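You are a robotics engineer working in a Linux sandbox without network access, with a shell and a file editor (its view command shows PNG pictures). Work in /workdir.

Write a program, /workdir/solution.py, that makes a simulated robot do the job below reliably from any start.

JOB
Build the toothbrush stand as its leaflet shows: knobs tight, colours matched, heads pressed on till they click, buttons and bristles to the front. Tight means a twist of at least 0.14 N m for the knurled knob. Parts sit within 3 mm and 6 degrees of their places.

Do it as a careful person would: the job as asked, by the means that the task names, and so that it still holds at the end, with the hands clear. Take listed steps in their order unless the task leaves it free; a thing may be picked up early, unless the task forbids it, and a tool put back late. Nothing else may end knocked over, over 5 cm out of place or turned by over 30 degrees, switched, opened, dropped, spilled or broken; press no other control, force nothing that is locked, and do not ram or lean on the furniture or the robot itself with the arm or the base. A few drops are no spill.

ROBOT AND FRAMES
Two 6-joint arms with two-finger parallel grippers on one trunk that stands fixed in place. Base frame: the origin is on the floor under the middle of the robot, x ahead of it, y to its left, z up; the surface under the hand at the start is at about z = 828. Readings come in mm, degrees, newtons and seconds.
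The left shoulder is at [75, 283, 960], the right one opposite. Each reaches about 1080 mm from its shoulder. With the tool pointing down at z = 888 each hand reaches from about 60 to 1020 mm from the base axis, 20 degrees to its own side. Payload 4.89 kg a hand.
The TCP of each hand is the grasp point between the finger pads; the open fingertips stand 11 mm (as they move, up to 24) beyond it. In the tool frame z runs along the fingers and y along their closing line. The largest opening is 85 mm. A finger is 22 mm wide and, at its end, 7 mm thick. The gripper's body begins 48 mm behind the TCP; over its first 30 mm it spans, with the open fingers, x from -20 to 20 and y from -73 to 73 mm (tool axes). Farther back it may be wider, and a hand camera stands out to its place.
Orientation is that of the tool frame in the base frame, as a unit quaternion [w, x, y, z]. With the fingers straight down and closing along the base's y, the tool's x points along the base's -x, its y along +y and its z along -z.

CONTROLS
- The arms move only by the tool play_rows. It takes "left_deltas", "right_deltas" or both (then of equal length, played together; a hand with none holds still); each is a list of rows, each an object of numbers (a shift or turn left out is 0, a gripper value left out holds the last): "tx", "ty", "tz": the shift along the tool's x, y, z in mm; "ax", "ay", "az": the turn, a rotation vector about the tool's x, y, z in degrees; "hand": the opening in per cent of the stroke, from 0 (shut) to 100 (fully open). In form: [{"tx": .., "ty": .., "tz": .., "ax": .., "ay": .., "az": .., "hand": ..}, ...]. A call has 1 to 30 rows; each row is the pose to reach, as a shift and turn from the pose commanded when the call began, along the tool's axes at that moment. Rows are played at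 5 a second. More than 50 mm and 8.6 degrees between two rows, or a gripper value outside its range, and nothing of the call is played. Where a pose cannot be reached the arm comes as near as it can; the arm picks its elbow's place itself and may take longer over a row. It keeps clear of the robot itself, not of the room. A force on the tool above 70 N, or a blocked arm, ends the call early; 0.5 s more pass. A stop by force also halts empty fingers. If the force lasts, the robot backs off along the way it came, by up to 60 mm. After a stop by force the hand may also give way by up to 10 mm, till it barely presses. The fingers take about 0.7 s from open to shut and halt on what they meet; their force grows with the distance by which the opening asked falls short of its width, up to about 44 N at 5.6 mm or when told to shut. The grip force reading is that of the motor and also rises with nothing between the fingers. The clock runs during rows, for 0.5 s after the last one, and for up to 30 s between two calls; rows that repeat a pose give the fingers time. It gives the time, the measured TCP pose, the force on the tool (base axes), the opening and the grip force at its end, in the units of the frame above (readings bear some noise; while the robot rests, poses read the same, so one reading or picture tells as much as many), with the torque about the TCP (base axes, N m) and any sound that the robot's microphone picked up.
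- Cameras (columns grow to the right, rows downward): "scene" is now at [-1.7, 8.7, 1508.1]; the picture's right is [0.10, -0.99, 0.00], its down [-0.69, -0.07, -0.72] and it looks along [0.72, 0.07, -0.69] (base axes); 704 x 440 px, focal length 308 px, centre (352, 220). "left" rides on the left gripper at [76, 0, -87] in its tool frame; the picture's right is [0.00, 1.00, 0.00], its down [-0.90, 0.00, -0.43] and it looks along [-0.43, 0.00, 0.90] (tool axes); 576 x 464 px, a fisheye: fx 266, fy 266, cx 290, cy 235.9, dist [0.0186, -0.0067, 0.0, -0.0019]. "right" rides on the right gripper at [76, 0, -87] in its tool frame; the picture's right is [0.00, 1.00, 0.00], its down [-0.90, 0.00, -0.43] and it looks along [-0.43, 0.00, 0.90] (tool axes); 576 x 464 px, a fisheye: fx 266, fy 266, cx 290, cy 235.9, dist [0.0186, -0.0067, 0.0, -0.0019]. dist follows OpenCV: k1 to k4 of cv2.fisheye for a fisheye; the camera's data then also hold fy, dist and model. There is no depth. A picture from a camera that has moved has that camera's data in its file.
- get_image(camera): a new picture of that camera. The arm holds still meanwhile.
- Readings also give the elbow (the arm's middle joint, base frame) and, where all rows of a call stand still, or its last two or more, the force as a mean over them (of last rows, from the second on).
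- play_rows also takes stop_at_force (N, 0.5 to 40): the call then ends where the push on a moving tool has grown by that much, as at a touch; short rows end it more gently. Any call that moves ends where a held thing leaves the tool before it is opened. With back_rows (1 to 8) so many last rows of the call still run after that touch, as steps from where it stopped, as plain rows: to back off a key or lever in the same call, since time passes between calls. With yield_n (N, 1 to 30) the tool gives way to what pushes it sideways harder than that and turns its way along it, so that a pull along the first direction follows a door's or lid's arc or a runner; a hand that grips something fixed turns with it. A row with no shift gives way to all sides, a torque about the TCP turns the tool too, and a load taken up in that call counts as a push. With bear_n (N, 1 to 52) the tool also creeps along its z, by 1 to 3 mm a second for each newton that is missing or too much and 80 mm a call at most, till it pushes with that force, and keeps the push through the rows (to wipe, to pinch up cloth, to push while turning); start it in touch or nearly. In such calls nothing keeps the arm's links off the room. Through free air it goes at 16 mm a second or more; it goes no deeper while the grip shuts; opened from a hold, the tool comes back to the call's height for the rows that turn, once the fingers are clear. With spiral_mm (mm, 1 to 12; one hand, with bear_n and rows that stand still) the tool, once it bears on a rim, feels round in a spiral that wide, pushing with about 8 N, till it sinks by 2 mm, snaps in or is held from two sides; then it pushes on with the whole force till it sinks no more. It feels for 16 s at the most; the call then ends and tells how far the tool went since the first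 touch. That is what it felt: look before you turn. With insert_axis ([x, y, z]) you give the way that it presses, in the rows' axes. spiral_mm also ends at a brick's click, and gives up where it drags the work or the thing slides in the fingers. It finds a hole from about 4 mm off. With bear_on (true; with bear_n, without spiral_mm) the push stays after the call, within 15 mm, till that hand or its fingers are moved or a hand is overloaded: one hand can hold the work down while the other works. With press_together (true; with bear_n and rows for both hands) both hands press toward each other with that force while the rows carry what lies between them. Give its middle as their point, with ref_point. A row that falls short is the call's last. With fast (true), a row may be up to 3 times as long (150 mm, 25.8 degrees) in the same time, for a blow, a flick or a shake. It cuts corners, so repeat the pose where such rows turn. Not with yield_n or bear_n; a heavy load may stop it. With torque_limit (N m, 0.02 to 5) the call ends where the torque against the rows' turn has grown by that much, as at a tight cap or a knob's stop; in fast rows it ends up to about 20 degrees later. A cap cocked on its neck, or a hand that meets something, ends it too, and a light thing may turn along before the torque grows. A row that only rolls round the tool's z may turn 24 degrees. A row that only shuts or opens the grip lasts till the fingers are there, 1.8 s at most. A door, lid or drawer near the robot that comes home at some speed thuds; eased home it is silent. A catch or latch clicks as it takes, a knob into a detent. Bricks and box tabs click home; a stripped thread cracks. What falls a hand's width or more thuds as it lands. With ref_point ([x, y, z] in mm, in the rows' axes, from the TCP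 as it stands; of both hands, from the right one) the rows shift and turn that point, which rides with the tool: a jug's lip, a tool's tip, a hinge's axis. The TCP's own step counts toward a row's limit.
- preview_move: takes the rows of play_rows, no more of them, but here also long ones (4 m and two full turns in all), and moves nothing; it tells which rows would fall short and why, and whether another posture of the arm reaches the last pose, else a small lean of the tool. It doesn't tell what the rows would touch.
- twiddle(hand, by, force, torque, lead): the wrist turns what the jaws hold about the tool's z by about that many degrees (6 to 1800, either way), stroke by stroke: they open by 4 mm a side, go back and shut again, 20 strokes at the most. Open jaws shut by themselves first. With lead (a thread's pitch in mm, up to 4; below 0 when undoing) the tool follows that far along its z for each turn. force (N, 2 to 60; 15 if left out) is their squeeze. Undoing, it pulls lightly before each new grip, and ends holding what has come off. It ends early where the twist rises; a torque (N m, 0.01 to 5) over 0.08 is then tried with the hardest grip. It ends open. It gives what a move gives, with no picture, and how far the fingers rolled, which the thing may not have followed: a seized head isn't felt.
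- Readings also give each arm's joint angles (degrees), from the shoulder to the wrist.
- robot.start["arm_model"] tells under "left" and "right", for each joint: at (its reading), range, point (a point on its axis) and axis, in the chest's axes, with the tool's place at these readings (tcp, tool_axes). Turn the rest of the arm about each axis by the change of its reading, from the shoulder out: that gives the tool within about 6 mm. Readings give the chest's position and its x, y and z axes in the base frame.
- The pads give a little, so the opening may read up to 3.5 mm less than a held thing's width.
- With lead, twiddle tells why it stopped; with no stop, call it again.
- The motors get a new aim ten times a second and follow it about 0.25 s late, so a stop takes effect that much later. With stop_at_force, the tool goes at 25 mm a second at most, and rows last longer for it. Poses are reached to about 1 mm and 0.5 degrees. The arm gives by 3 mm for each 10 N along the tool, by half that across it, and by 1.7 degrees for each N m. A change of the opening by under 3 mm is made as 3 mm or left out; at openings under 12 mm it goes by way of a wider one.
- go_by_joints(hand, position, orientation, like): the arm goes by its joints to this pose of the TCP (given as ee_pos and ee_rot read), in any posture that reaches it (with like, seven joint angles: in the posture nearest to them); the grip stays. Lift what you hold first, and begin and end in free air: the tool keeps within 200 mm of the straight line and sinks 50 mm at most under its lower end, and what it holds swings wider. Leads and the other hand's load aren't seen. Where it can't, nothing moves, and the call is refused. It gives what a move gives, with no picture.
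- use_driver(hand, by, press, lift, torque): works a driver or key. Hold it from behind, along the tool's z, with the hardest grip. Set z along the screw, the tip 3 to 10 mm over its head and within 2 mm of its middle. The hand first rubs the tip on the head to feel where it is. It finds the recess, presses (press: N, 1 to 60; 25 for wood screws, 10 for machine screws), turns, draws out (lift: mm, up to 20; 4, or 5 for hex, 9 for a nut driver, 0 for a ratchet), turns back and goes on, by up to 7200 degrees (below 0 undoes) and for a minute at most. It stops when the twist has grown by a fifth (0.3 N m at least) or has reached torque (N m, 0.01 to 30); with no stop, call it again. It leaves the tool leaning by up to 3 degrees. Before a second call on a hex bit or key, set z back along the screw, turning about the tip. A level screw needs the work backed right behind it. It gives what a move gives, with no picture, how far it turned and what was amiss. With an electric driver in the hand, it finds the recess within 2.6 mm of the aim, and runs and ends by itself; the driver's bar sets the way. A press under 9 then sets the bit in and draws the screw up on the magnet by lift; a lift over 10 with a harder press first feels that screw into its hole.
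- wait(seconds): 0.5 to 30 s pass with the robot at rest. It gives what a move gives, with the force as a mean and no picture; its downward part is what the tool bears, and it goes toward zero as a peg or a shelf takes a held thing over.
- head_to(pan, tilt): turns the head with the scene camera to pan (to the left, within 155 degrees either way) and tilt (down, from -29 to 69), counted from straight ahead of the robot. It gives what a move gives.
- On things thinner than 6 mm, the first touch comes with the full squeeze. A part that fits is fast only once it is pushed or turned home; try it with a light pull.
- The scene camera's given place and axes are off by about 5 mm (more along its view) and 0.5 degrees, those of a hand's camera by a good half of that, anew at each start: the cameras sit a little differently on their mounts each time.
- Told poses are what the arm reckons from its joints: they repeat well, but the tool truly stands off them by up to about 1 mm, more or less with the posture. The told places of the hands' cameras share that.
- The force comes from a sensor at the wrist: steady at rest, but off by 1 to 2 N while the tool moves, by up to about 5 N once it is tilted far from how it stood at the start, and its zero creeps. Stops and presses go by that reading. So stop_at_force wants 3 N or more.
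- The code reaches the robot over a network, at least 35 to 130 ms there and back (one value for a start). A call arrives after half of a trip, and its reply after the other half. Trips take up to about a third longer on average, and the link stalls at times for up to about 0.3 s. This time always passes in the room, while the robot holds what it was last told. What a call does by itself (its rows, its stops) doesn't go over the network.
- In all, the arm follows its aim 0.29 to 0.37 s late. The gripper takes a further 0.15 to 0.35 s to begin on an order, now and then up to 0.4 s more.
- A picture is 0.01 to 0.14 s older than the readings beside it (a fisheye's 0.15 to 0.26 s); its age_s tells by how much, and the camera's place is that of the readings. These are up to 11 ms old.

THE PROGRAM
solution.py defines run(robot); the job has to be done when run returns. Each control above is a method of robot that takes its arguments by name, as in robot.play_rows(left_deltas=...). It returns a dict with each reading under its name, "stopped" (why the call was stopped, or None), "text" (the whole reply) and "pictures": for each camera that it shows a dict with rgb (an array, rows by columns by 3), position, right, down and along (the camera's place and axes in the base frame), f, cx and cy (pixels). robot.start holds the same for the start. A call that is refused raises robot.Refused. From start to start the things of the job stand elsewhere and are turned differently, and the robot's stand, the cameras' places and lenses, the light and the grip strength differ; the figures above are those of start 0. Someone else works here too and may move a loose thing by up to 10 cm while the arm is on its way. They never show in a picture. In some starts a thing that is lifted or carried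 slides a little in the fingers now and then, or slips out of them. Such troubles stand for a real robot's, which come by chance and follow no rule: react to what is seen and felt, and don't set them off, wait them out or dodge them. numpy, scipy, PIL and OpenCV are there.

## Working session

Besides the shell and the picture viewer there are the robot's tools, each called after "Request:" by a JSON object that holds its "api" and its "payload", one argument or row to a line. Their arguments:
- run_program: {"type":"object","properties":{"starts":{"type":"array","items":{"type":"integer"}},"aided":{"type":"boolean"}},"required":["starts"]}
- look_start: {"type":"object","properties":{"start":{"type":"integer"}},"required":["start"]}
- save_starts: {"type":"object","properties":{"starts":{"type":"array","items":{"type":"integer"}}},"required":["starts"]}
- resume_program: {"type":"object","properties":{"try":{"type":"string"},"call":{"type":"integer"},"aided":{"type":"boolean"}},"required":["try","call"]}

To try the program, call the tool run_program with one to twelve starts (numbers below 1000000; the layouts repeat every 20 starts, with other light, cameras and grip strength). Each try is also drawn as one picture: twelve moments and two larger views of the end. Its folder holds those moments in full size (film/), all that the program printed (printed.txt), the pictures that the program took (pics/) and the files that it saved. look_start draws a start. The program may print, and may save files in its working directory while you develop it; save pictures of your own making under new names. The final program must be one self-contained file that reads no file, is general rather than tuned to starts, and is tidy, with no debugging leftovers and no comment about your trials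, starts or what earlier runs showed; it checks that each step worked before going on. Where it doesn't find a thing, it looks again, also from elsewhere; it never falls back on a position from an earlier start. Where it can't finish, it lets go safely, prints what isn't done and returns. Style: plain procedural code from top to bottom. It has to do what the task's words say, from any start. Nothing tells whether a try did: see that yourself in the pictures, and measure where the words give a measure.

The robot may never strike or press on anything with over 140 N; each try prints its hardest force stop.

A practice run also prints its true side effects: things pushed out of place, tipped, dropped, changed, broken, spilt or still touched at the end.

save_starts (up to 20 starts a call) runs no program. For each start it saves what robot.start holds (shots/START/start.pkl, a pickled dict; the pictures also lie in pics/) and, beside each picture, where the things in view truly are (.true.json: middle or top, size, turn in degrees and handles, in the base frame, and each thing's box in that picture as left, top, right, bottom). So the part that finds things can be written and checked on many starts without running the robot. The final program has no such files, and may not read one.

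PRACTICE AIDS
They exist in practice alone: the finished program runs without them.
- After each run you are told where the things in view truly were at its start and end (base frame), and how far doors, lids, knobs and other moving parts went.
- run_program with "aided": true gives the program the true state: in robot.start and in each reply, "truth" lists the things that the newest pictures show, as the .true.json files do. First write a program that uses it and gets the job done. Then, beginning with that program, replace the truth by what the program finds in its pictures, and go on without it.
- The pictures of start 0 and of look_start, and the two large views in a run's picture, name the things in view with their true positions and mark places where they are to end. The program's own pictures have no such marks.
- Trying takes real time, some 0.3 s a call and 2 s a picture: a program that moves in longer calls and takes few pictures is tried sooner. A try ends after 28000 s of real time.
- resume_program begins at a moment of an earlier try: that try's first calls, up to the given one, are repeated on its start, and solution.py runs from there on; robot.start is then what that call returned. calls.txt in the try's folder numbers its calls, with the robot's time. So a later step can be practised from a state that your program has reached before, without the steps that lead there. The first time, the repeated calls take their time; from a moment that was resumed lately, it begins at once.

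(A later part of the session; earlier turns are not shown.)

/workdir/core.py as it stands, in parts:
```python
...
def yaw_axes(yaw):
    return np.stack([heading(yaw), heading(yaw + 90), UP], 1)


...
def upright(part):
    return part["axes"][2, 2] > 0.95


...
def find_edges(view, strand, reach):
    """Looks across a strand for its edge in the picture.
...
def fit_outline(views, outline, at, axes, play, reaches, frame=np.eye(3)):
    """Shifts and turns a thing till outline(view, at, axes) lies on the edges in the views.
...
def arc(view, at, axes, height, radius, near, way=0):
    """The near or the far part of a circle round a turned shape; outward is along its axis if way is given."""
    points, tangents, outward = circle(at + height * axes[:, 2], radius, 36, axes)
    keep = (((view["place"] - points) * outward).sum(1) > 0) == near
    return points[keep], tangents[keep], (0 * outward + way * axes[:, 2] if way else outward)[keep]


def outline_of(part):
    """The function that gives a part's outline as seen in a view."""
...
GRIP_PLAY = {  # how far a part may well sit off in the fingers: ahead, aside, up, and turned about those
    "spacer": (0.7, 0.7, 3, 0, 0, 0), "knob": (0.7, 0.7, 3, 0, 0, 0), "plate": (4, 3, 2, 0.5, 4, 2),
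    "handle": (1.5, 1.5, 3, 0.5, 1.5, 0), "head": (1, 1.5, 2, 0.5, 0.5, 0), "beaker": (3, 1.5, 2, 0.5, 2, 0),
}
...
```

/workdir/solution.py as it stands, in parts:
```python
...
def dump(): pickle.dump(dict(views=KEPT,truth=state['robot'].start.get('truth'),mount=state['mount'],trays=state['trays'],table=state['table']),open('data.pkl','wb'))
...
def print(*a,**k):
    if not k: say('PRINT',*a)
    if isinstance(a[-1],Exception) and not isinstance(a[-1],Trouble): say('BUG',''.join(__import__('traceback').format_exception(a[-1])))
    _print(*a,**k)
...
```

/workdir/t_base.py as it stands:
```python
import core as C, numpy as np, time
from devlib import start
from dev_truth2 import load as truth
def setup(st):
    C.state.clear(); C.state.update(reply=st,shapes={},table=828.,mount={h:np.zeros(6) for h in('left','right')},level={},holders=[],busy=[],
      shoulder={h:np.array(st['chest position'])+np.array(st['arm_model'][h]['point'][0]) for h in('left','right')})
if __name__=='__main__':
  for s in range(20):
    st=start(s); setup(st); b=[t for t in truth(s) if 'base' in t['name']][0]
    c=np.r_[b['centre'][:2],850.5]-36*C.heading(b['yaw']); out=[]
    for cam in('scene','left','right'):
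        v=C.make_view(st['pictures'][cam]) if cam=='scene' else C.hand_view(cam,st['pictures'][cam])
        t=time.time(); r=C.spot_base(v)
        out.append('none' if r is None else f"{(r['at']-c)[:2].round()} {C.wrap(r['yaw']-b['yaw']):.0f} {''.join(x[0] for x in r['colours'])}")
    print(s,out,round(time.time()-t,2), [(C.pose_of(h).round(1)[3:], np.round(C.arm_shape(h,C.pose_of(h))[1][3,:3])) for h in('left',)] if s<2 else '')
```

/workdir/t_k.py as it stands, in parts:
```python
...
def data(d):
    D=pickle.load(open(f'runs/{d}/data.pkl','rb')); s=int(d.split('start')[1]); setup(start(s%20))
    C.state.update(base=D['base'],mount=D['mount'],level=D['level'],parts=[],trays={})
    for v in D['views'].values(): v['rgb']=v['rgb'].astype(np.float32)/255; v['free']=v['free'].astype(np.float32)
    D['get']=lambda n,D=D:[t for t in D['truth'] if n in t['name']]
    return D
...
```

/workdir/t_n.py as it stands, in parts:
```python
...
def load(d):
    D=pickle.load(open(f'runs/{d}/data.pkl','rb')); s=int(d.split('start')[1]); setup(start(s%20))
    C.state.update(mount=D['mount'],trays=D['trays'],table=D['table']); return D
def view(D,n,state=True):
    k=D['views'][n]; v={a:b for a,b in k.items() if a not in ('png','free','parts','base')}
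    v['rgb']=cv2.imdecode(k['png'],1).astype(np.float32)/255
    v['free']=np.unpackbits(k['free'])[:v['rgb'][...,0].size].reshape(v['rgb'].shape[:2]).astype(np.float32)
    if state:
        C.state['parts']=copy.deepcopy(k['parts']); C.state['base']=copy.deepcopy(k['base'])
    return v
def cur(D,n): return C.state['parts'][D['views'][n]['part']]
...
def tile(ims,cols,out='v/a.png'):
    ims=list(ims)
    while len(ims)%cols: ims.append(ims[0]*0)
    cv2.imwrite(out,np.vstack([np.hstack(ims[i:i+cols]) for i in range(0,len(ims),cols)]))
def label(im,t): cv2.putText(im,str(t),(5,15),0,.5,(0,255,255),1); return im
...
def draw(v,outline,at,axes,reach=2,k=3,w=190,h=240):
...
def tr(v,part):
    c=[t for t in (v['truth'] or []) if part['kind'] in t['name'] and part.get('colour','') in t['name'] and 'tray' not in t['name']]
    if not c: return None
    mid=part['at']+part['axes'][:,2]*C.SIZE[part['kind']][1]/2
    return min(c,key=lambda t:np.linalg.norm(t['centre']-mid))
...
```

Request:
{"api": "run_program", "payload": {
  "starts": [126,127,128,129,133,137,138,145],
  "aided": true
}}

```text
start 126: the program ran to its end; ended at 754 s after 328 calls; force stops 0; side effects: none; picture: runs/029_start126/film.png
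truly, at the start (base frame, mm): toothbrush stand base middle [717.0, 39.0, 876.0], turned 61.0 degrees; spacer tube middle [644.0, 333.0, 859.0], turned 118.0 degrees; spacer tube middle [626.0, 415.0, 859.0], turned -129.0 degrees; bamboo rack plate middle [779.0, 350.0, 850.0], turned -90.0 degrees; rinsing beaker middle [646.0, 272.0, 874.0], turned -174.0 degrees; blue brush handle middle [774.0, -343.0, 907.0], turned -92.0 degrees; pink brush handle middle [778.0, -219.0, 907.0], turned -92.0 degrees; green brush handle middle [772.0, -405.0, 907.0], turned -92.0 degrees; orange brush handle middle [776.0, -281.0, 907.0], turned -92.0 degrees; knurled knob middle [659.0, 380.0, 841.0], turned -90.0 degrees; knurled knob middle [714.0, 380.0, 841.0], turned -90.0 degrees; blue brush head middle [679.0, -278.0, 866.0], turned -92.0 degrees; pink brush head middle [675.0, -402.0, 866.0], turned -92.0 degrees; green brush head middle [681.0, -216.0, 866.0], turned -92.0 degrees; orange brush head middle [677.0, -340.0, 866.0], turned -92.0 degrees; stand parts tray middle [714.0, 350.0, 837.0], turned -90.0 degrees
truly, at the end (base frame, mm): toothbrush stand base middle [716.0, 39.0, 876.0], turned 61.0 degrees; spacer tube middle [750.0, 101.0, 877.0], turned 59.0 degrees; spacer tube middle [648.0, -85.0, 877.0], turned -134.0 degrees; bamboo rack plate middle [699.0, 8.0, 909.0], turned -119.0 degrees; rinsing beaker middle [775.0, 147.0, 892.0], turned -173.0 degrees; blue brush handle middle [666.0, -52.0, 925.0], turned 63.0 degrees; pink brush handle middle [688.0, -11.0, 925.0], turned 61.0 degrees; green brush handle middle [709.0, 28.0, 925.0], turned 62.0 degrees; orange brush handle middle [731.0, 67.0, 925.0], turned 64.0 degrees; knurled knob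 middle [648.0, -85.0, 922.0], turned -106.0 degrees; knurled knob middle [750.0, 101.0, 922.0], turned -92.0 degrees; blue brush head middle [668.0, -53.0, 1014.0], turned 61.0 degrees; pink brush head middle [690.0, -12.0, 1014.0], turned 62.0 degrees; green brush head middle [711.0, 27.0, 1014.0], turned 62.0 degrees; orange brush head middle [732.0, 66.0, 1014.0], turned 61.0 degrees
The stand is built.

start 127: the program ran to its end; ended at 738 s after 330 calls; force stops 0; side effects: none; picture: runs/029_start127/film.png
truly, at the start (base frame, mm): toothbrush stand base middle [654.0, 28.0, 876.0], turned -95.0 degrees; spacer tube middle [655.0, 314.0, 859.0], turned 103.0 degrees; spacer tube middle [612.0, 459.0, 859.0], turned 119.0 degrees; bamboo rack plate middle [728.0, 347.0, 850.0], turned -93.0 degrees; rinsing beaker middle [600.0, 257.0, 874.0], turned 23.0 degrees; blue brush handle middle [726.0, -324.0, 907.0], turned -89.0 degrees; pink brush handle middle [724.0, -200.0, 907.0], turned -89.0 degrees; green brush handle middle [727.0, -386.0, 907.0], turned -89.0 degrees; orange brush handle middle [725.0, -262.0, 907.0], turned -89.0 degrees; knurled knob middle [619.0, 391.0, 841.0], turned -164.0 degrees; knurled knob middle [669.0, 399.0, 841.0], turned 5.0 degrees; blue brush head middle [628.0, -263.0, 866.0], turned -89.0 degrees; pink brush head middle [630.0, -387.0, 866.0], turned -89.0 degrees; green brush head middle [627.0, -201.0, 866.0], turned -89.0 degrees; orange brush head middle [629.0, -325.0, 866.0], turned -89.0 degrees; stand parts tray middle [663.0, 350.0, 837.0], turned -93.0 degrees
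truly, at the end (base frame, mm): toothbrush stand base middle [655.0, 28.0, 876.0], turned -95.0 degrees; spacer tube middle [667.0, 170.0, 877.0], turned 104.0 degrees; spacer tube middle [650.0, -41.0, 877.0], turned 164.0 degrees; bamboo rack plate middle [659.0, 64.0, 909.0], turned -95.0 degrees; rinsing beaker middle [646.0, -94.0, 892.0], turned 59.0 degrees; blue brush handle middle [664.0, 132.0, 925.0], turned -95.0 degrees; pink brush handle middle [660.0, 86.0, 925.0], turned -95.0 degrees; green brush handle middle [656.0, 43.0, 925.0], turned -95.0 degrees; orange brush handle middle [653.0, -3.0, 925.0], turned -95.0 degrees; knurled knob middle [649.0, -41.0, 922.0], turned -173.0 degrees; knurled knob middle [667.0, 170.0, 922.0], turned -42.0 degrees; blue brush head middle [662.0, 132.0, 1014.0], turned -94.0 degrees; pink brush head middle [658.0, 86.0, 1014.0], turned -94.0 degrees; green brush head middle [655.0, 43.0, 1014.0], turned -94.0 degrees; orange brush head middle [651.0, -3.0, 1014.0], turned -94.0 degrees; stand parts tray middle [663.0, 350.0, 837.0], turned -93.0 degrees
The stand is built.

start 128: the program ran to its end; ended at 879 s after 425 calls; force stops 0; side effects: none; picture: runs/029_start128/film.png
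truly, at the start (base frame, mm): toothbrush stand base middle [658.0, -12.0, 876.0], turned -87.0 degrees; spacer tube middle [593.0, 428.0, 859.0], turned 13.0 degrees; spacer tube middle [586.0, 298.0, 859.0], turned 62.0 degrees; bamboo rack plate middle [730.0, 320.0, 850.0], turned -85.0 degrees; rinsing beaker middle [633.0, 233.0, 874.0], turned -14.0 degrees; blue brush handle middle [702.0, -382.0, 907.0], turned -96.0 degrees; pink brush handle middle [716.0, -259.0, 907.0], turned -96.0 degrees; green brush handle middle [696.0, -444.0, 907.0], turned -96.0 degrees; orange brush handle middle [709.0, -321.0, 907.0], turned -96.0 degrees; knurled knob middle [608.0, 340.0, 841.0], turned -85.0 degrees; knurled knob middle [663.0, 345.0, 841.0], turned -85.0 degrees; blue brush head middle [612.0, -310.0, 866.0], turned -96.0 degrees; pink brush head middle [599.0, -433.0, 866.0], turned -96.0 degrees; green brush head middle [619.0, -248.0, 866.0], turned -96.0 degrees; orange brush head middle [606.0, -372.0, 866.0], turned -96.0 degrees; toothbrush tray middle [656.0, -346.0, 841.0], turned -96.0 degrees
truly, at the end (base frame, mm): toothbrush stand base middle [658.0, -10.0, 876.0], turned -87.0 degrees; spacer tube middle [652.0, 132.0, 877.0], turned 59.0 degrees; spacer tube middle [662.0, -80.0, 877.0], turned 64.0 degrees; bamboo rack plate middle [657.0, 26.0, 909.0], turned -87.0 degrees; rinsing beaker middle [664.0, -133.0, 892.0], turned 15.0 degrees; blue brush handle middle [654.0, 93.0, 925.0], turned -90.0 degrees; pink brush handle middle [656.0, 48.0, 925.0], turned -86.0 degrees; green brush handle middle [658.0, 3.0, 925.0], turned -87.0 degrees; orange brush handle middle [660.0, -42.0, 925.0], turned -85.0 degrees; knurled knob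 middle [661.0, -80.0, 922.0], turned -106.0 degrees; knurled knob middle [652.0, 131.0, 922.0], turned -85.0 degrees; blue brush head middle [652.0, 92.0, 1014.0], turned -88.0 degrees; pink brush head middle [654.0, 48.0, 1014.0], turned -87.0 degrees; green brush head middle [656.0, 3.0, 1014.0], turned -87.0 degrees; orange brush head middle [658.0, -42.0, 1014.0], turned -87.0 degrees; toothbrush tray middle [655.0, -346.0, 841.0], turned -96.0 degrees
Mishap: the left hand was stopped: stopped in row 7 (left hand): the held thing left the tool; the commanded pose is now the measured one
Mishap: the pink handle does not go into its place
The stand is built.

start 129: the program ran to its end; ended at 830 s after 382 calls; force stops 0; side effects: none; picture: runs/029_start129/film.png
truly, at the start (base frame, mm): toothbrush stand base middle [678.0, 32.0, 876.0], turned -91.0 degrees; spacer tube middle [674.0, 419.0, 859.0], turned 31.0 degrees; spacer tube middle [626.0, 422.0, 859.0], turned -143.0 degrees; bamboo rack plate middle [779.0, 350.0, 850.0], turned -90.0 degrees; rinsing beaker middle [666.0, 314.0, 874.0], turned -9.0 degrees; blue brush handle middle [743.0, -330.0, 907.0], turned -89.0 degrees; pink brush handle middle [740.0, -206.0, 907.0], turned -89.0 degrees; green brush handle middle [744.0, -392.0, 907.0], turned -89.0 degrees; orange brush handle middle [741.0, -268.0, 907.0], turned -89.0 degrees; knurled knob middle [659.0, 380.0, 841.0], turned -90.0 degrees; knurled knob middle [714.0, 380.0, 841.0], turned -90.0 degrees; blue brush head middle [644.0, -270.0, 866.0], turned -89.0 degrees; pink brush head middle [648.0, -394.0, 866.0], turned -89.0 degrees; green brush head middle [643.0, -208.0, 866.0], turned -89.0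 degrees; orange brush head middle [646.0, -332.0, 866.0], turned -89.0 degrees; toothbrush tray middle [692.0, -300.0, 841.0], turned -89.0 degrees
truly, at the end (base frame, mm): toothbrush stand base middle [678.0, 32.0, 876.0], turned -91.0 degrees; spacer tube middle [680.0, 173.0, 877.0], turned 33.0 degrees; spacer tube middle [677.0, -39.0, 877.0], turned -136.0 degrees; bamboo rack plate middle [679.0, 67.0, 909.0], turned -91.0 degrees; rinsing beaker middle [676.0, -91.0, 892.0], turned 23.0 degrees; blue brush handle middle [680.0, 134.0, 925.0], turned -91.0 degrees; pink brush handle middle [680.0, 90.0, 925.0], turned -91.0 degrees; green brush handle middle [679.0, 45.0, 925.0], turned -92.0 degrees; orange brush handle middle [678.0, 0.0, 925.0], turned -91.0 degrees; knurled knob middle [677.0, -38.0, 922.0], turned -59.0 degrees; knurled knob middle [680.0, 174.0, 922.0], turned -88.0 degrees; blue brush head middle [678.0, 134.0, 1014.0], turned -91.0 degrees; pink brush head middle [678.0, 90.0, 1014.0], turned -91.0 degrees; green brush head middle [677.0, 45.0, 1014.0], turned -91.0 degrees; orange brush head middle [676.0, 0.0, 1014.0], turned -90.0 degrees
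Mishap: the knob is not where it was
The stand is built.

start 133: the program ran to its end; ended at 924 s after 446 calls; force stops 0; side effects: none; picture: runs/029_start133/film.png
truly, at the start (base frame, mm): toothbrush stand base middle [738.0, 121.0, 876.0], turned -86.0 degrees; spacer tube middle [647.0, 439.0, 859.0], turned 85.0 degrees; spacer tube middle [632.0, 546.0, 860.0], turned 157.0 degrees; bamboo rack plate middle [795.0, 460.0, 850.0], turned -90.0 degrees; rinsing beaker middle [690.0, 365.0, 874.0], turned -132.0 degrees; blue brush handle middle [748.0, -241.0, 907.0], turned -94.0 degrees; pink brush handle middle [756.0, -117.0, 907.0], turned -94.0 degrees; green brush handle middle [745.0, -303.0, 907.0], turned -94.0 degrees; orange brush handle middle [752.0, -179.0, 907.0], turned -94.0 degrees; knurled knob middle [675.0, 490.0, 841.0], turned -90.0 degrees; knurled knob middle [730.0, 490.0, 841.0], turned -90.0 degrees; blue brush head middle [656.0, -173.0, 866.0], turned -94.0 degrees; pink brush head middle [648.0, -297.0, 866.0], turned -94.0 degrees; green brush head middle [659.0, -111.0, 866.0], turned -94.0 degrees; orange brush head middle [652.0, -235.0, 866.0], turned -94.0 degrees; stand parts tray middle [730.0, 460.0, 837.0], turned -90.0 degrees
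truly, at the end (base frame, mm): toothbrush stand base middle [739.0, 122.0, 876.0], turned -86.0 degrees; spacer tube middle [729.0, 264.0, 877.0], turned 74.0 degrees; spacer tube middle [744.0, 51.0, 877.0], turned 158.0 degrees; bamboo rack plate middle [737.0, 158.0, 909.0], turned -86.0 degrees; rinsing beaker middle [749.0, 0.0, 892.0], turned -84.0 degrees; blue brush handle middle [732.0, 225.0, 925.0], turned -85.0 degrees; pink brush handle middle [735.0, 180.0, 925.0], turned -86.0 degrees; green brush handle middle [739.0, 136.0, 925.0], turned -86.0 degrees; orange brush handle middle [742.0, 90.0, 925.0], turned -86.0 degrees; knurled knob middle [744.0, 52.0, 922.0], turned -92.0 degrees; knurled knob middle [729.0, 263.0, 922.0], turned -86.0 degrees; blue brush head middle [730.0, 225.0, 1014.0], turned -85.0 degrees; pink brush head middle [733.0, 180.0, 1014.0], turned -85.0 degrees; green brush head middle [737.0, 136.0, 1014.0], turned -85.0 degrees; orange brush head middle [741.0, 90.0, 1014.0], turned -85.0 degrees
The stand is built.

start 137: the program ran to its end; ended at 762 s after 332 calls; force stops 0; side effects: none; picture: runs/029_start137/film.png
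truly, at the start (base frame, mm): toothbrush stand base middle [656.0, 17.0, 876.0], turned 128.0 degrees; spacer tube middle [626.0, 454.0, 859.0], turned -99.0 degrees; spacer tube middle [669.0, 351.0, 859.0], turned 86.0 degrees; bamboo rack plate middle [731.0, 346.0, 850.0], turned -99.0 degrees; rinsing beaker middle [594.0, 311.0, 874.0], turned -132.0 degrees; blue brush handle middle [721.0, -332.0, 907.0], turned -84.0 degrees; pink brush handle middle [709.0, -209.0, 907.0], turned -84.0 degrees; green brush handle middle [727.0, -394.0, 907.0], turned -84.0 degrees; orange brush handle middle [715.0, -271.0, 907.0], turned -84.0 degrees; knurled knob middle [600.0, 412.0, 841.0], turned -157.0 degrees; knurled knob middle [674.0, 404.0, 841.0], turned 110.0 degrees; blue brush head middle [618.0, -280.0, 866.0], turned -84.0 degrees; pink brush head middle [631.0, -404.0, 866.0], turned -84.0 degrees; green brush head middle [612.0, -219.0, 866.0], turned -84.0 degrees; orange brush head middle [624.0, -342.0, 866.0], turned -84.0 degrees; stand parts tray middle [666.0, 356.0, 837.0], turned -99.0 degrees
truly, at the end (base frame, mm): toothbrush stand base middle [655.0, 17.0, 876.0], turned 127.0 degrees; spacer tube middle [742.0, -95.0, 877.0], turned -89.0 degrees; spacer tube middle [613.0, 73.0, 877.0], turned 89.0 degrees; bamboo rack plate middle [677.0, -11.0, 909.0], turned -53.0 degrees; rinsing beaker middle [580.0, 115.0, 892.0], turned -133.0 degrees; blue brush handle middle [718.0, -64.0, 925.0], turned 127.0 degrees; pink brush handle middle [690.0, -30.0, 925.0], turned 126.0 degrees; green brush handle middle [663.0, 7.0, 925.0], turned 127.0 degrees; orange brush handle middle [636.0, 43.0, 925.0], turned 127.0 degrees; knurled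 knob middle [741.0, -95.0, 922.0], turned -158.0 degrees; knurled knob middle [612.0, 73.0, 922.0], turned 84.0 degrees; blue brush head middle [720.0, -63.0, 1014.0], turned 127.0 degrees; pink brush head middle [692.0, -29.0, 1014.0], turned 127.0 degrees; green brush head middle [664.0, 8.0, 1014.0], turned 128.0 degrees; orange brush head middle [638.0, 44.0, 1014.0], turned 127.0 degrees; stand parts tray middle [666.0, 356.0, 837.0], turned -99.0 degrees
truly, parts that move: ultraviolet box start button slides from 0 (shut) to 3 (open) mm: -0 at the start, -0 to -0 on the way, -0 at the end
The stand is built.

start 138: the program ran to its end; ended at 838 s after 357 calls; force stops 0; side effects: none; picture: runs/029_start138/film.png
truly, at the start (base frame, mm): toothbrush stand base middle [729.0, -23.0, 876.0], turned 100.0 degrees; spacer tube middle [639.0, 404.0, 859.0], turned -44.0 degrees; spacer tube middle [681.0, 366.0, 859.0], turned 43.0 degrees; bamboo rack plate middle [730.0, 296.0, 850.0], turned -95.0 degrees; rinsing beaker middle [617.0, 245.0, 874.0], turned -50.0 degrees; blue brush handle middle [710.0, -376.0, 907.0], turned -93.0 degrees; pink brush handle middle [717.0, -252.0, 907.0], turned -93.0 degrees; green brush handle middle [706.0, -438.0, 907.0], turned -93.0 degrees; orange brush handle middle [713.0, -314.0, 907.0], turned -93.0 degrees; knurled knob middle [613.0, 336.0, 841.0], turned -95.0 degrees; knurled knob middle [668.0, 332.0, 841.0], turned -95.0 degrees; blue brush head middle [616.0, -308.0, 866.0], turned -93.0 degrees; pink brush head middle [609.0, -432.0, 866.0], turned -93.0 degrees; green brush head middle [620.0, -246.0, 866.0], turned -93.0 degrees; orange brush head middle [613.0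, -370.0, 866.0], turned -93.0 degrees; stand parts tray middle [665.0, 302.0, 837.0], turned -95.0 degrees
truly, at the end (base frame, mm): toothbrush stand base middle [727.0, -22.0, 876.0], turned 100.0 degrees; spacer tube middle [752.0, -162.0, 877.0], turned -75.0 degrees; spacer tube middle [715.0, 46.0, 877.0], turned 43.0 degrees; bamboo rack plate middle [734.0, -57.0, 909.0], turned -80.0 degrees; rinsing beaker middle [705.0, 99.0, 892.0], turned -80.0 degrees; blue brush handle middle [745.0, -123.0, 925.0], turned 101.0 degrees; pink brush handle middle [737.0, -80.0, 925.0], turned 100.0 degrees; green brush handle middle [729.0, -35.0, 925.0], turned 100.0 degrees; orange brush handle middle [721.0, 9.0, 925.0], turned 101.0 degrees; knurled knob middle [753.0, -162.0, 922.0], turned -105.0 degrees; knurled knob middle [715.0, 47.0, 922.0], turned -93.0 degrees; blue brush head middle [748.0, -123.0, 1014.0], turned 100.0 degrees; pink brush head middle [740.0, -79.0, 1014.0], turned 100.0 degrees; green brush head middle [731.0, -35.0, 1014.0], turned 101.0 degrees; orange brush head middle [723.0, 10.0, 1014.0], turned 101.0 degrees; toothbrush tray middle [661.0, -342.0, 841.0], turned -93.0 degrees
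The stand is built.

start 145: the program ran to its end; ended at 792 s after 340 calls; force stops 0; side effects: none; picture: runs/029_start145/film.png
truly, at the start (base frame, mm): toothbrush stand base middle [764.0, 83.0, 876.0], turned 80.0 degrees; spacer tube middle [689.0, 491.0, 859.0], turned -87.0 degrees; spacer tube middle [758.0, 470.0, 859.0], turned 120.0 degrees; bamboo rack plate middle [813.0, 408.0, 850.0], turned -87.0 degrees; rinsing beaker middle [694.0, 362.0, 874.0], turned 88.0 degrees; blue brush handle middle [814.0, -271.0, 907.0], turned -90.0 degrees; pink brush handle middle [814.0, -147.0, 907.0], turned -90.0 degrees; green brush handle middle [814.0, -333.0, 907.0], turned -90.0 degrees; orange brush handle middle [814.0, -209.0, 907.0], turned -90.0 degrees; knurled knob middle [692.0, 431.0, 841.0], turned -87.0 degrees; knurled knob middle [739.0, 429.0, 841.0], turned -105.0 degrees; blue brush head middle [717.0, -209.0, 866.0], turned -90.0 degrees; pink brush head middle [717.0, -333.0, 866.0], turned -90.0 degrees; green brush head middle [717.0, -147.0, 866.0], turned -90.0 degrees; orange brush head middle [717.0, -271.0, 866.0], turned -90.0 degrees; stand parts tray middle [748.0, 404.0, 837.0], turned -87.0 degrees
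truly, at the end (base frame, mm): toothbrush stand base middle [764.0, 82.0, 876.0], turned 80.0 degrees; spacer tube middle [741.0, -58.0, 877.0], turned -87.0 degrees; spacer tube middle [776.0, 151.0, 877.0], turned 121.0 degrees; bamboo rack plate middle [758.0, 46.0, 909.0], turned -100.0 degrees; rinsing beaker middle [785.0, 203.0, 892.0], turned 42.0 degrees; blue brush handle middle [746.0, -20.0, 925.0], turned 80.0 degrees; pink brush handle middle [754.0, 25.0, 925.0], turned 81.0 degrees; green brush handle middle [762.0, 68.0, 925.0], turned 80.0 degrees; orange brush handle middle [769.0, 113.0, 925.0], turned 80.0 degrees; knurled knob middle [740.0, -58.0, 922.0], turned -55.0 degrees; knurled knob middle [776.0, 151.0, 922.0], turned -107.0 degrees; blue brush head middle [748.0, -21.0, 1014.0], turned 81.0 degrees; pink brush head middle [756.0, 24.0, 1014.0], turned 80.0 degrees; green brush head middle [764.0, 68.0, 1015.0], turned 80.0 degrees; orange brush head middle [771.0, 113.0, 1014.0], turned 80.0 degrees
The stand is built.
```

```bash
cd /workdir; grep -c BUG runs/029_*/out.txt; awk '/INSTALL blue handle/{f=1} /INSTALL green handle/{exit} f' runs/029_start128/out.txt | cut -c1-190 | head -120
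```

```text
runs/029_start126/out.txt:0
runs/029_start127/out.txt:0
runs/029_start128/out.txt:0
runs/029_start129/out.txt:0
runs/029_start133/out.txt:0
runs/029_start137/out.txt:0
runs/029_start138/out.txt:0
runs/029_start145/out.txt:0
 474.3 INSTALL blue handle -67.5 cpu 17
 474.3  plan ('right', [702.0, -382.0, 940.0, 23.0, 0.0], 32, [655.0, 94.0, 850.0], 0)
 481.2  find blue handle True [703.0, -380.7, 831.4] err [1.0, 1.3, -0.6] yaw -0.7 lean 0.0/0 0.68(52) 0.68(52) v46
 487.5  took True [702.7, -380.5, 939.1, 23.7, 0.0] F=[0.0, 0.1, 0.3] op=25.6
 500.7  stand True [657.4, 26.9, 849.9] -87.88 0.73(138)
 500.7  grip [-0.2, -0.1, 107.5] err [0.7, 1.0, 0.7] yaw 2.2 lean 0.6/1 0.46(39) 0.48(41) 0.37(32) 0.08(7) 0.09(8) 0.45(37) v47
 504.2  poise miss [0.0, 0.6, -0.1] [654.1, 94.0, 1023.5, 32.5, -0.2] F=[-0.6, 0.5, -0.8] op=25.6
 507.9  down 4 N left 4.1 [654.4, 94.2, 958.5, 32.5, -0.2] F=[-0.8, 0.5, 1.2] op=25.6
 514.0  inspect blue handle True False [0.0, -0.1, 0.0] err [1.7, 0.6, -0.1] yaw 2.1 lean 0.5/0 z 0.2 0.88(67) v48
 514.0  label -2.6 err [1.9, 1.2, -0.1] yaw -0.5 lean 0.0/0 v48
 514.0 INSTALL pink handle -22.5 cpu 18
 514.0  plan ('right', [717.0, -259.0, 940.0, 53.0, 0.0], 62, [657.0, 49.0, 850.0], 0)
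 517.9  find pink handle True [716.1, -257.5, 831.4] err [0.1, 1.5, -0.6] yaw -0.7 lean 0.0/0 0.70(53) 0.70(53) 0.11(8) v49
 524.0  took True [716.2, -257.2, 939.4, 53.4, -0.3] F=[-0.7, 0.5, 1.0] op=25.6
 534.6  stand True [657.4, 27.1, 849.9] -87.75 0.69(120)
 534.6  grip [4.6, 0.4, 106.3] err [-0.7, -0.9, 0.7] yaw -0.0 lean 1.7/0 0.61(51) 0.64(54) 0.38(32) 0.16(15) 0.14(13) 0.45(37) v50
 536.9  poise miss [-0.6, -0.3, 0.1] [657.5, 50.6, 1022.2, 62.4, -2.0] F=[-0.6, 0.5, -0.9] op=25.6
 538.0  down 4 N left 66.1 [656.9, 50.5, 1019.4, 62.4, -2.0] F=[-0.8, 0.0, -1.3] op=25.6
 539.1  stand True [657.2, 27.3, 849.9] -87.82 0.72(127)
 539.1  grip [9.7, 0.7, 104.7] err [-2.1, -3.2, 2.3] yaw -0.6 lean 1.7/1 0.50(41) 0.49(40) 0.32(27) 0.14(13) 0.12(11) 0.52(42) v51
 540.4  poise miss [-0.3, -0.2, -0.1] [658.2, 52.4, 1021.1, 62.4, -3.7] F=[-0.3, 0.4, -1.1] op=25.6
 541.4  down 4 N left 68.0 [658.1, 52.4, 1020.0, 62.4, -3.7] F=[-0.5, 0.7, 1.0] op=25.6
 544.8  poise miss [-0.0, -0.6, -0.3] [658.6, 54.3, 1021.3, 61.9, -3.7] F=[-0.5, 0.4, -1.4] op=25.6
 545.8  down 4 N left 67.9 [658.5, 54.4, 1019.9, 61.9, -3.7] F=[0.3, 0.8, 1.0] op=25.6
 548.0  poise miss [-0.2, -0.0, -0.9] [658.2, 50.6, 1021.9, 62.4, -3.6] F=[-0.3, 0.8, -1.2] op=25.6
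 549.1  down 4 N left 67.9 [657.9, 50.5, 1019.9, 62.4, -3.6] F=[-0.4, 0.9, 0.7] op=25.6
 554.7  poise miss [0.6, -0.6, 0.4] [656.5, 54.1, 1020.6, 62.4, -3.7] F=[0.2, 0.5, -1.4] op=25.6
 555.7  down 4 N left 68.2 [657.0, 54.0, 1020.2, 62.4, -3.6] F=[-0.8, 0.7, 0.5] op=25.6
 557.9  poise miss [-0.1, 0.0, 0.3] [659.7, 50.6, 1020.7, 62.4, -3.6] F=[-0.6, 0.5, -1.2] op=25.6
 559.0  down 4 N left 68.1 [659.5, 50.8, 1020.1, 62.4, -3.6] F=[-0.3, 0.0, 0.5] op=25.6
 561.2  poise miss [0.1, 0.4, -0.0] [659.9, 51.9, 1021.0, 62.2, -3.6] F=[-0.8, 0.2, -1.1] op=25.6
 562.3  down 4 N left 68.3 [659.8, 52.0, 1020.3, 62.1, -3.7] F=[-0.8, 0.2, 0.9] op=25.6
 564.5  poise miss [-0.3, -0.3, -0.3] [657.0, 52.6, 1021.3, 62.2, -3.5] F=[-0.4, 0.4, -0.8] op=25.6
 565.6  down 4 N left 67.9 [657.0, 52.4, 1019.9, 62.1, -3.7] F=[-0.3, 0.5, 0.6] op=25.6
 568.9  poise miss [-0.1, 0.0, 0.1] [659.2, 55.0, 1020.9, 62.5, -3.5] F=[-0.7, 0.1, -1.6] op=25.6
 570.0  down 4 N left 68.2 [659.2, 55.0, 1020.2, 62.5, -3.5] F=[-0.4, 0.5, 0.1] op=25.6
 572.2  poise miss [0.4, 0.0, -0.1] [658.1, 49.2, 1021.1, 62.2, -3.6] F=[-0.5, 0.6, -1.6] op=25.6
 573.3  down 4 N left 67.8 [658.0, 49.4, 1019.8, 62.1, -3.7] F=[-0.4, 0.7, 0.8] op=25.6
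 575.5  poise miss [0.5, 0.0, -0.1] [656.1, 53.4, 1021.1, 62.6, -3.5] F=[-0.4, 0.2, -1.2] op=25.6
 576.6  down 4 N left 67.8 [656.2, 53.4, 1019.8, 62.6, -3.5] F=[-0.9, 0.3, 0.3] op=25.6
 580.0  poise miss [-0.1, -0.5, -0.0] [661.9, 51.7, 1021.0, 62.2, -3.2] F=[-0.4, 0.2, -1.4] op=25.6
 581.0  down 4 N left 68.2 [661.7, 51.7, 1020.2, 62.2, -3.1] F=[-0.3, 0.8, 0.5] op=25.6
 583.3  poise miss [-0.3, -0.0, 0.3] [661.0, 53.9, 1020.7, 62.2, -3.6] F=[-0.4, 0.8, -1.0] op=25.6
 584.4  down 4 N left 68.3 [661.1, 53.9, 1020.3, 62.2, -3.8] F=[-0.6, 0.7, 0.5] op=25.6
 587.7  poise miss [0.1, -0.6, 0.1] [656.5, 51.6, 1020.9, 62.2, -3.2] F=[-0.5, 0.4, -1.6] op=25.6
 588.8  down 4 N left 68.1 [656.6, 51.6, 1020.1, 62.2, -3.2] F=[-0.4, 0.7, 0.4] op=25.6
 589.9 PRINT Mishap: the pink handle does not go into its place
 589.9 RECOVER [656.8, 51.5, 1021.3, 62.2, -3.2] F=[-0.5, 0.3, -1.0] op=25.6
 599.7  down 4 N left 17.2 [563.1, 5.5, 935.7, 30.4, -3.4] F=[-0.5, 0.6, 1.6] op=25.6
 605.7  stand True [658.1, 27.4, 849.9] -87.84 0.66(125) 0.66(125)
 605.7  plan ('right', [560.0, 4.0, 935.0, 30.0, 0.0], 62, [657.0, 50.0, 850.0], 0)
 608.3  find pink handle True [567.0, 8.3, 827.4] err [1.0, 1.3, -0.6] yaw -0.7 lean 0.0/0 0.57(43) 0.14(11) 0.57(43) 0.21(16) v53
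 608.3  took False [560.2, 4.3, 1019.5, 30.0, -0.2] F=[-0.5, 0.4, 0.3] op=40.0
 608.3  plan ('right', [567.0, 8.0, 935.0, 30.0, 0.0], 62, [657.0, 50.0, 850.0], 0)
 609.6  find pink handle True [566.9, 8.3, 827.4] err [0.9, 1.3, -0.6] yaw -0.7 lean 0.0/0 0.57(43) 0.04(3) 0.42(32) 0.25(19) v54
 616.0  took True [566.8, 8.3, 935.4, 30.5, -0.2] F=[-0.7, 0.5, 0.7] op=25.6
 622.0  stand True [657.3, 27.2, 849.9] -87.79 0.70(124)
 622.0  grip [-0.5, -0.3, 108.0] err [0.9, 1.2, -0.8] yaw -0.4 lean 0.3/0 0.60(50) 0.60(50) 0.21(18) 0.20(18) 0.16(15) 0.61(51) v55
 625.5  poise miss [0.1, 0.2, 0.1] [655.5, 49.4, 1023.8, 62.8, 0.0] F=[-0.8, 0.4, -1.0] op=25.6
 629.2  down 4 N left 2.4 [655.8, 49.5, 957.3, 62.8, -0.1] F=[-0.4, 0.5, 0.5] op=25.6
 636.2  inspect pink handle True False [0.0, -0.3, 0.0] err [0.6, 0.5, -0.1] yaw -1.8 lean 0.6/0 z 0.4 0.89(68) v56
 636.2  label 1.4 err [0.5, 1.4, -0.1] yaw -0.4 lean 0.0/0 v56
```

```bash
cd /workdir && cat > t_z.py <<'EOF'
from t_n import *
D=load('029_start128'); ims=[]
for n in (47,50,51,55):
    v=view(D,n); p=cur(D,n); place,A=v['tool']
    at,axes=place+A@p['grip'][0],A@p['grip'][1]; frame=C.yaw_axes(np.degrees(np.arctan2(-A[0,1],A[1,1])))
    ims.append(label(draw(v,C.outline_of(p),at,axes,5,3,190,300),f'{n} before'))
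    a,x,s,c=C.fit_outline([v],C.outline_of(p),at,axes,C.GRIP_PLAY['handle'],(5,2.5,1.5),frame)
    print(n,p['grip'][0].round(1),(A.T@(a-place)).round(1),s,c)
    ims.append(label(draw(v,C.outline_of(p),a,x,1.5,3,190,300),f'{n} after'))
tile(ims,4)
EOF
python3 t_z.py
```

```text
47 [ -0.3  -0.  107.7] [-2.000e-01 -1.000e-01  1.075e+02] 0.4457831325301205 37
50 [  0.9   0.  108. ] [  4.6   0.4 106.3] 0.45121951219512196 37
51 [  4.6   0.4 106.3] [  9.7   0.7 104.7] 0.5185185185185185 42
55 [  0.4   0.  108. ] [ -0.5  -0.3 108. ] 0.6144578313253012 51
```

View /workdir/v/a.png

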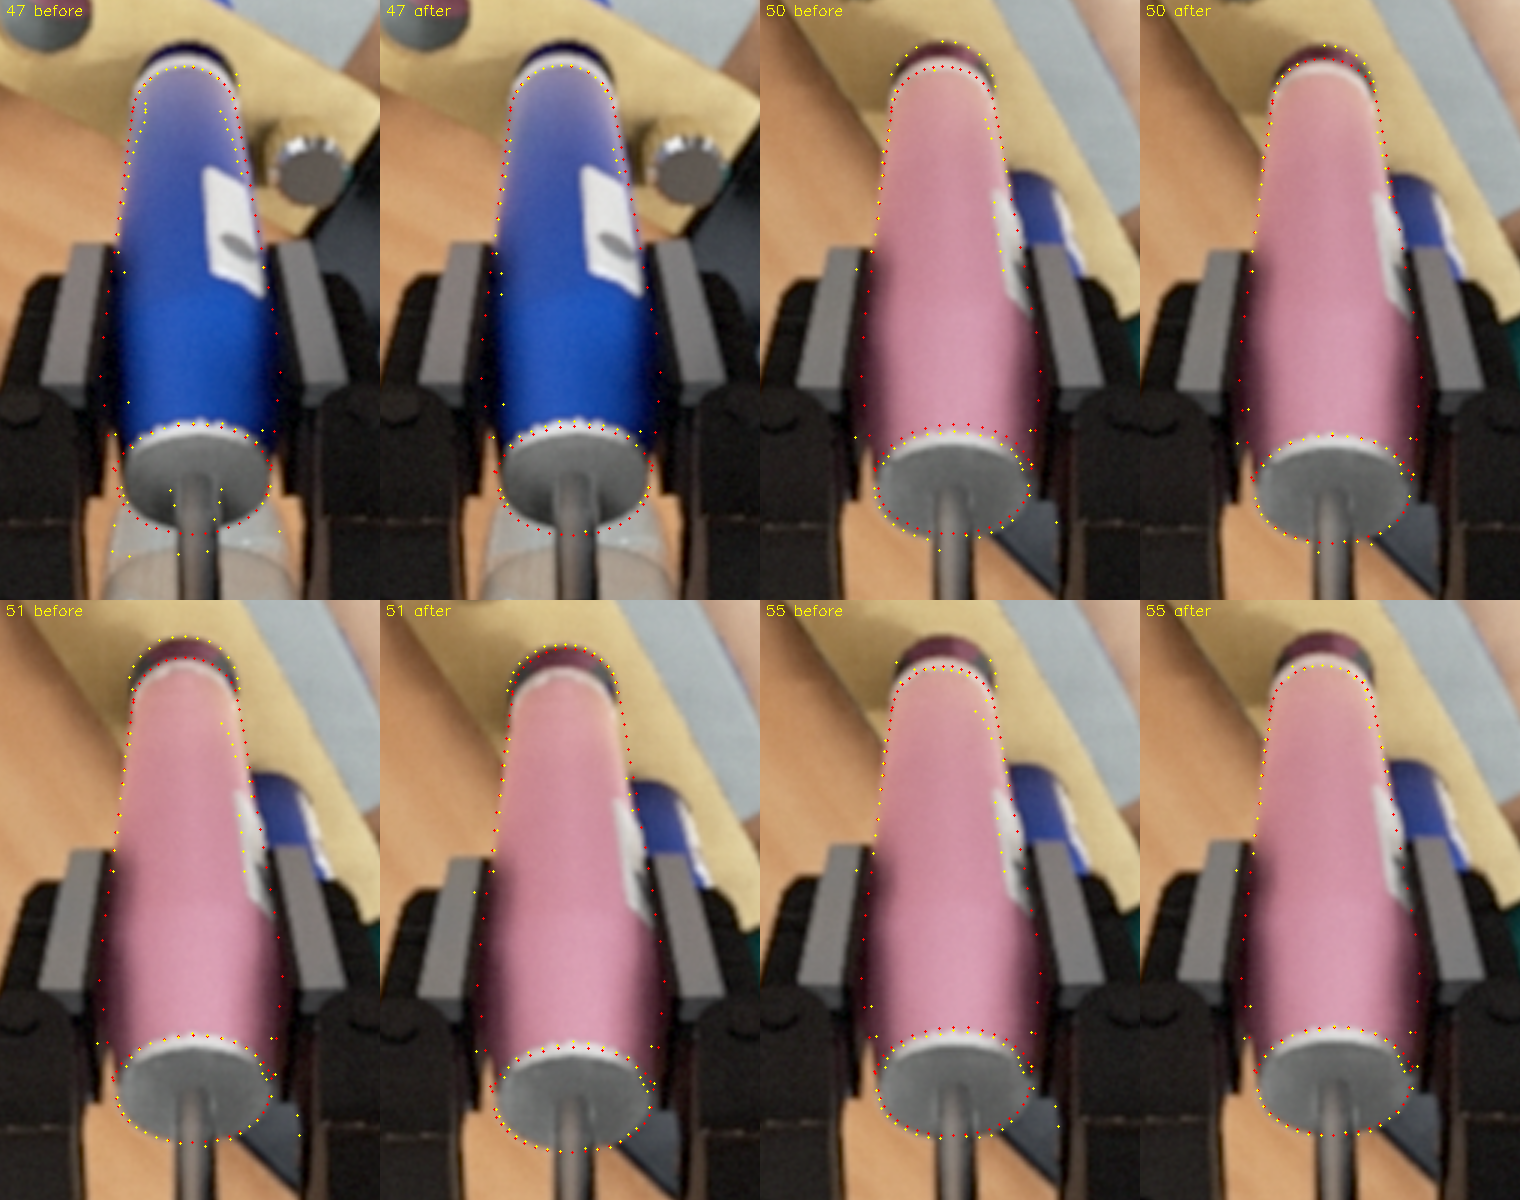

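```bash
cd /workdir && cat > t_z.py <<'EOF'
from t_n import *
import glob, multiprocessing as mp
oo=C.outline_of
def variant(name,h):
    def of(part):
        o=oo(part)
        def outline(view,at,axes):
            s=o(view,at,axes)
            new=C.arc(view,at,axes,h,13.0,True,1)+('dark',None)
            return s if name=='old' else s[:-1]+[new] if name=='new' else s+[new]
        return outline
    return of
def job(d):
    D=load(d); V=D['views']; out=[]
    for n,k in enumerate(V):
        if k['part'] is None or not k['tag'].startswith(('hover','insert')): continue
        p=k['parts'][k['part']]
        if p['kind']!='handle' or not p.get('held'): continue
        v=view(D,n); p=cur(D,n); place,A=v['tool']; frame=C.yaw_axes(np.degrees(np.arctan2(-A[0,1],A[1,1])))
        at,axes=place+A@p['grip'][0],A@p['grip'][1]
        t=tr(v,dict(p,at=at,axes=axes)); row=[d,n,p['colour'],k['tag'][:5],p['grip'][0].round(1).tolist(),t and t['tilt']]
        for name,h in (('old',0),('new',7.5),('both',7.5)):
            a,x,s,c=C.fit_outline([v],variant(name,h)(p),at,axes,C.GRIP_PLAY['handle'],(5,2.5,1.5),frame)
            row.append((round((A.T@(a-place))[0],1),round((A.T@(a-place))[2],1),c))
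            if name=='old':
                st=C.arc(v,a,x,8.0,13.0,True,1)+('dark',None); nn,o,f,_=C.find_edges(v,st,2.0)
                hh=8+(o/(nn@x[:,2]))[f&(nn@x[:,2]>0.25)]
                row.append(round(np.median(hh),1) if len(hh) else None)
        out.append(row)
    return out
if __name__=='__main__':
    ds=[d.split('/')[1] for d in sorted(glob.glob('runs/0[12]*/data.pkl')) if d.split('/')[1]>='020']
    with mp.Pool(2) as P: R=sum(P.map(job,ds),[])
    pickle.dump(R,open('v/R.pkl','wb'))
    for c in C.COLOURS:
        r=[x for x in R if x[2]==c and x[3]=='hover' and not x[5]]
        print(c,len(r),'h',np.percentile([x[7] for x in r if x[7]],[10,50,90]),*[f"| {np.percentile([x[i][0]-x[4][0] for x in r],[0,10,50,90,100]).round(1)} n{np.mean([x[i][2] for x in r]):.0f}" for i in (6,8,9)])
    for x in R:
        if max(abs(x[i][0]-x[4][0]) for i in (6,8,9))>2 : print(*[tuple(map(float,a)) if isinstance(a,tuple) else a for a in x])
EOF
python3 t_z.py
```

```text
blue 16 h [2.95 4.05 4.6 ] | [-1.9 -1.4 -0.8  1.5  1.8] n45 | [-0.1  0.   0.8  2.8  2.9] n46 | [-1.2 -0.8  0.1  2.2  2.5] n56
pink 13 h [2.1  3.   4.92] | [-1.2 -1.  -0.3  1.3  3.7] n48 | [0.4 1.  1.3 2.3 3. ] n53 | [0.3 0.4 1.1 2.  2.8] n59
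green 13 h [2.82 3.6  4.68] | [-1.6 -1.3  0.   1.4  1.6] n51 | [-0.1  0.5  1.5  2.5  2.8] n50 | [-1.4 -0.8  0.8  1.8  1.9] n59
orange 10 h [2.7  3.55 4.12] | [-2.4 -0.9 -0.1  0.8  1.1] n60 | [-0.9  1.   1.3  2.3  2.5] n60 | [-1.1  0.2  0.9  1.5  1.6] n68
022_start83 45 green hover [-0.2, -0.0, 107.9] 0 (0.6, 107.5, 42.0) 3.5 (1.9, 107.2, 45.0) (1.7, 107.2, 60.0)
022_start88 58 orange inser [-1.4, -0.8, 108.3] 1 (-1.5, 108.1, 63.0) 1.4 (0.7, 107.7, 60.0) (-1.1, 108.0, 66.0)
022_start90 42 pink hover [17.3, -0.0, 106.9] 0 (17.8, 109.1, 29.0) 2.1 (20.3, 108.7, 37.0) (20.1, 108.7, 38.0)
023_start95 54 green hover [-0.6, -0.0, 107.9] 0 (-0.1, 108.3, 52.0) 2.6 (1.7, 107.9, 53.0) (0.3, 108.2, 58.0)
023_start98 56 pink hover [0.2, 0.0, 107.3] 1 (0.7, 107.5, 49.0) 2.7 (2.6, 106.9, 54.0) (1.1, 107.3, 53.0)
024_start102 53 green hover [17.8, 0.0, 106.7] 0 (18.6, 106.4, 58.0) 4.6 (19.9, 106.0, 56.0) (19.0, 106.4, 64.0)
024_start105 42 orange hover [17.3, -0.0, 106.9] 1 (18.2, 105.0, 56.0) 3.2 (20.0, 104.1, 63.0) (19.0, 104.6, 64.0)
024_start105 46 green hover [17.9, 0.0, 107.0] 1 (19.8, 105.3, 55.0) 4.7 (21.0, 104.8, 56.0) (20.2, 105.3, 66.0)
024_start105 50 pink hover [0.3, -0.0, 107.5] 0 (1.7, 106.3, 50.0) 3.8 (2.7, 106.2, 54.0) (2.5, 106.2, 67.0)
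024_start105 53 blue hover [-0.7, 0.0, 107.6] 0 (1.0, 106.5, 46.0) 4.3 (2.1, 106.2, 46.0) (1.7, 106.3, 62.0)
024_start105 55 blue hover [-0.7, 0.0, 107.6] 0 (1.1, 106.3, 52.0) 4.1 (2.2, 106.0, 51.0) (1.4, 106.2, 65.0)
024_start106 58 orange hover [-1.0, -0.0, 108.5] 0 (0.1, 109.8, 58.0) 4.1 (1.3, 109.6, 56.0) (0.6, 109.7, 68.0)
024_start106 61 green hover [-0.1, 0.0, 108.3] 0 (1.5, 107.9, 46.0) 3.7 (2.5, 108.4, 44.0) (1.6, 108.4, 55.0)
024_start106 67 blue hover [0.7, 0.0, 108.0] 1 (3.3, 102.9, 24.0) 2.2 (4.1, 102.1, 16.0) (3.3, 104.5, 31.0)
025_start113 50 pink hover [35.4, 0.0, 101.4] 1 (35.3, 101.8, 42.0) 3.5 (37.5, 100.5, 43.0) (36.0, 101.5, 45.0)
025_start113 57 orange inser [-1.0, -0.7, 108.7] 1 (-0.9, 109.0, 56.0) 1.8 (1.1, 108.5, 59.0) (-0.2, 108.7, 61.0)
025_start117 40 orange hover [0.7, -0.0, 109.1] 1 (1.5, 109.6, 61.0) 3.0 (3.1, 109.1, 60.0) (1.7, 109.5, 64.0)
025_start117 43 green hover [0.6, 0.0, 107.2] 0 (2.2, 107.2, 52.0) 2.9 (3.4, 107.1, 51.0) (2.4, 107.2, 56.0)
025_start117 49 blue hover [0.3, 0.0, 108.6] 0 (1.7, 108.8, 48.0) 2.7 (3.2, 108.5, 49.0) (2.8, 108.6, 60.0)
029_start126 39 orange hover [-0.5, 0.0, 108.0] 0 (-2.9, 110.2, 59.0) 3.9 (-1.4, 109.6, 56.0) (-1.6, 109.8, 61.0)
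029_start128 50 pink hover [0.9, 0.0, 108.0] 0 (4.6, 106.3, 37.0) 13.0 (2.2, 106.9, 57.0) (2.1, 106.8, 59.0)
029_start128 51 pink inser [4.6, 0.4, 106.3] 1 (9.7, 104.7, 42.0) None (2.7, 106.9, 59.0) (2.6, 107.0, 70.0)
029_start128 62 orange inser [-1.3, 0.3, 107.6] 1 (-0.8, 107.5, 58.0) 2.6 (0.8, 107.3, 59.0) (-0.6, 107.4, 64.0)
029_start137 39 orange hover [-0.7, 0.0, 108.7] 0 (0.1, 109.0, 60.0) 2.7 (1.8, 108.6, 61.0) (0.3, 108.9, 64.0)
029_start138 40 orange hover [-0.4, 0.0, 108.4] 1 (0.3, 109.5, 63.0) 3.4 (1.8, 108.9, 63.0) (0.9, 109.2, 72.0)
029_start138 43 green hover [0.2, 0.0, 108.1] 1 (1.3, 108.7, 48.0) 3.6 (2.6, 108.4, 45.0) (1.7, 108.5, 53.0)
```

```bash
cd /workdir && sed -i "s/(('old',0),('new',7.5),('both',7.5))/(('old',0),('new',4.0),('both',4.0))/" t_z.py && python3 t_z.py && python3 - <<'EOF'
import pickle,numpy as np
R=pickle.load(open('/workdir/v/R.pkl','rb'))
d=np.array([[x[8][0]-x[6][0],x[9][0]-x[6][0]] for x in R]); print(len(R),np.percentile(d,[0,2,10,50,90,98,100],axis=0).round(1).T)
EOF
```

```text
blue 16 h [2.95 4.05 4.6 ] | [-1.9 -1.4 -0.8  1.5  1.8] n45 | [-1.4 -1.2 -0.6  1.6  1.7] n46 | [-1.6 -1.4 -0.8  1.7  1.9] n61
pink 13 h [2.1  3.   4.92] | [-1.2 -1.  -0.3  1.3  3.7] n48 | [-0.8 -0.3  0.1  1.2  1.9] n53 | [-0.8 -0.5  0.   1.4  1.9] n63
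green 13 h [2.82 3.6  4.68] | [-1.6 -1.3  0.   1.4  1.6] n51 | [-1.3 -0.9  0.3  1.3  1.8] n52 | [-1.4 -1.1  0.2  1.5  1.8] n67
orange 10 h [2.7  3.55 4.12] | [-2.4 -0.9 -0.1  0.8  1.1] n60 | [-2.  -0.5  0.   1.   1.3] n61 | [-2.2 -0.5 -0.1  1.1  1.1] n75
024_start106 67 blue hover [0.7, 0.0, 108.0] 1 (3.3, 102.9, 24.0) 2.2 (3.4, 102.9, 20.0) (3.3, 104.6, 38.0)
029_start126 39 orange hover [-0.5, 0.0, 108.0] 0 (-2.9, 110.2, 59.0) 3.9 (-2.5, 110.0, 56.0) (-2.7, 110.1, 71.0)
029_start128 50 pink hover [0.9, 0.0, 108.0] 0 (4.6, 106.3, 37.0) 13.0 (1.1, 107.1, 56.0) (1.0, 107.1, 67.0)
029_start128 51 pink inser [4.6, 0.4, 106.3] 1 (9.7, 104.7, 42.0) None (1.5, 107.3, 58.0) (1.5, 107.3, 63.0)
101 [[-8.2 -0.7 -0.3  0.3  0.7  0.9  1.4]
 [-8.2 -0.4 -0.1  0.2  0.4  0.8  1.4]]
```

```bash
cd /workdir && cat > t_z2.py <<'EOF'
from t_z import *
def job(d):
    D=load(d); V=D['views']; out=[]
    for n,k in enumerate(V):
        if k['part'] is None or not k['tag'].startswith('look_around/examine'): continue
        p=k['parts'][k['part']]
        if p['kind']!='handle' or 'at' not in p or C.upright(p): continue
        if n+1<len(V) and V[n+1]['tag']==k['tag']: continue
        ns=[m for m in range(n-4,n+1) if V[m]['tag']==k['tag']]
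        vs=[view(D,m) for m in ns]; p=cur(D,n); t=tr(vs[-1],p); row=[d,n,p['colour']]
        for name,h in (('old',0),('both',4.0),('both',5.5)):
            for at,axes in ((p['at'],p['axes']),(p['at']+131*p['axes'][:,2],p['axes']*(1,-1,-1))):
                a,x,s,c=C.fit_outline(vs,variant(name,h)(p),at,axes,(8,8,6,10,10,10),(8,5,3,1.5))
                row.append(f'{s:.2f}({c})')
                if at is p['at']: row.append(t and (a+75*x[:,2]-t['centre']).round(1).tolist())
            row.append('|')
        out.append(row)
    return out
if __name__=='__main__':
    ds=[d.split('/')[1] for d in sorted(glob.glob('runs/0[12]*/data.pkl')) if d.split('/')[1]>='020']
    with mp.Pool(2) as P:
        for r in sum(P.map(job,ds),[]): print(*r)
EOF
python3 t_z2.py
```

```text
028_start122 159 pink 0.63(294) [-0.1, -0.8, -0.4] 0.50(231) | 0.59(325) [-0.1, -0.9, -0.3] 0.42(234) | 0.66(365) [-0.1, -0.8, -0.4] 0.41(226) |
```

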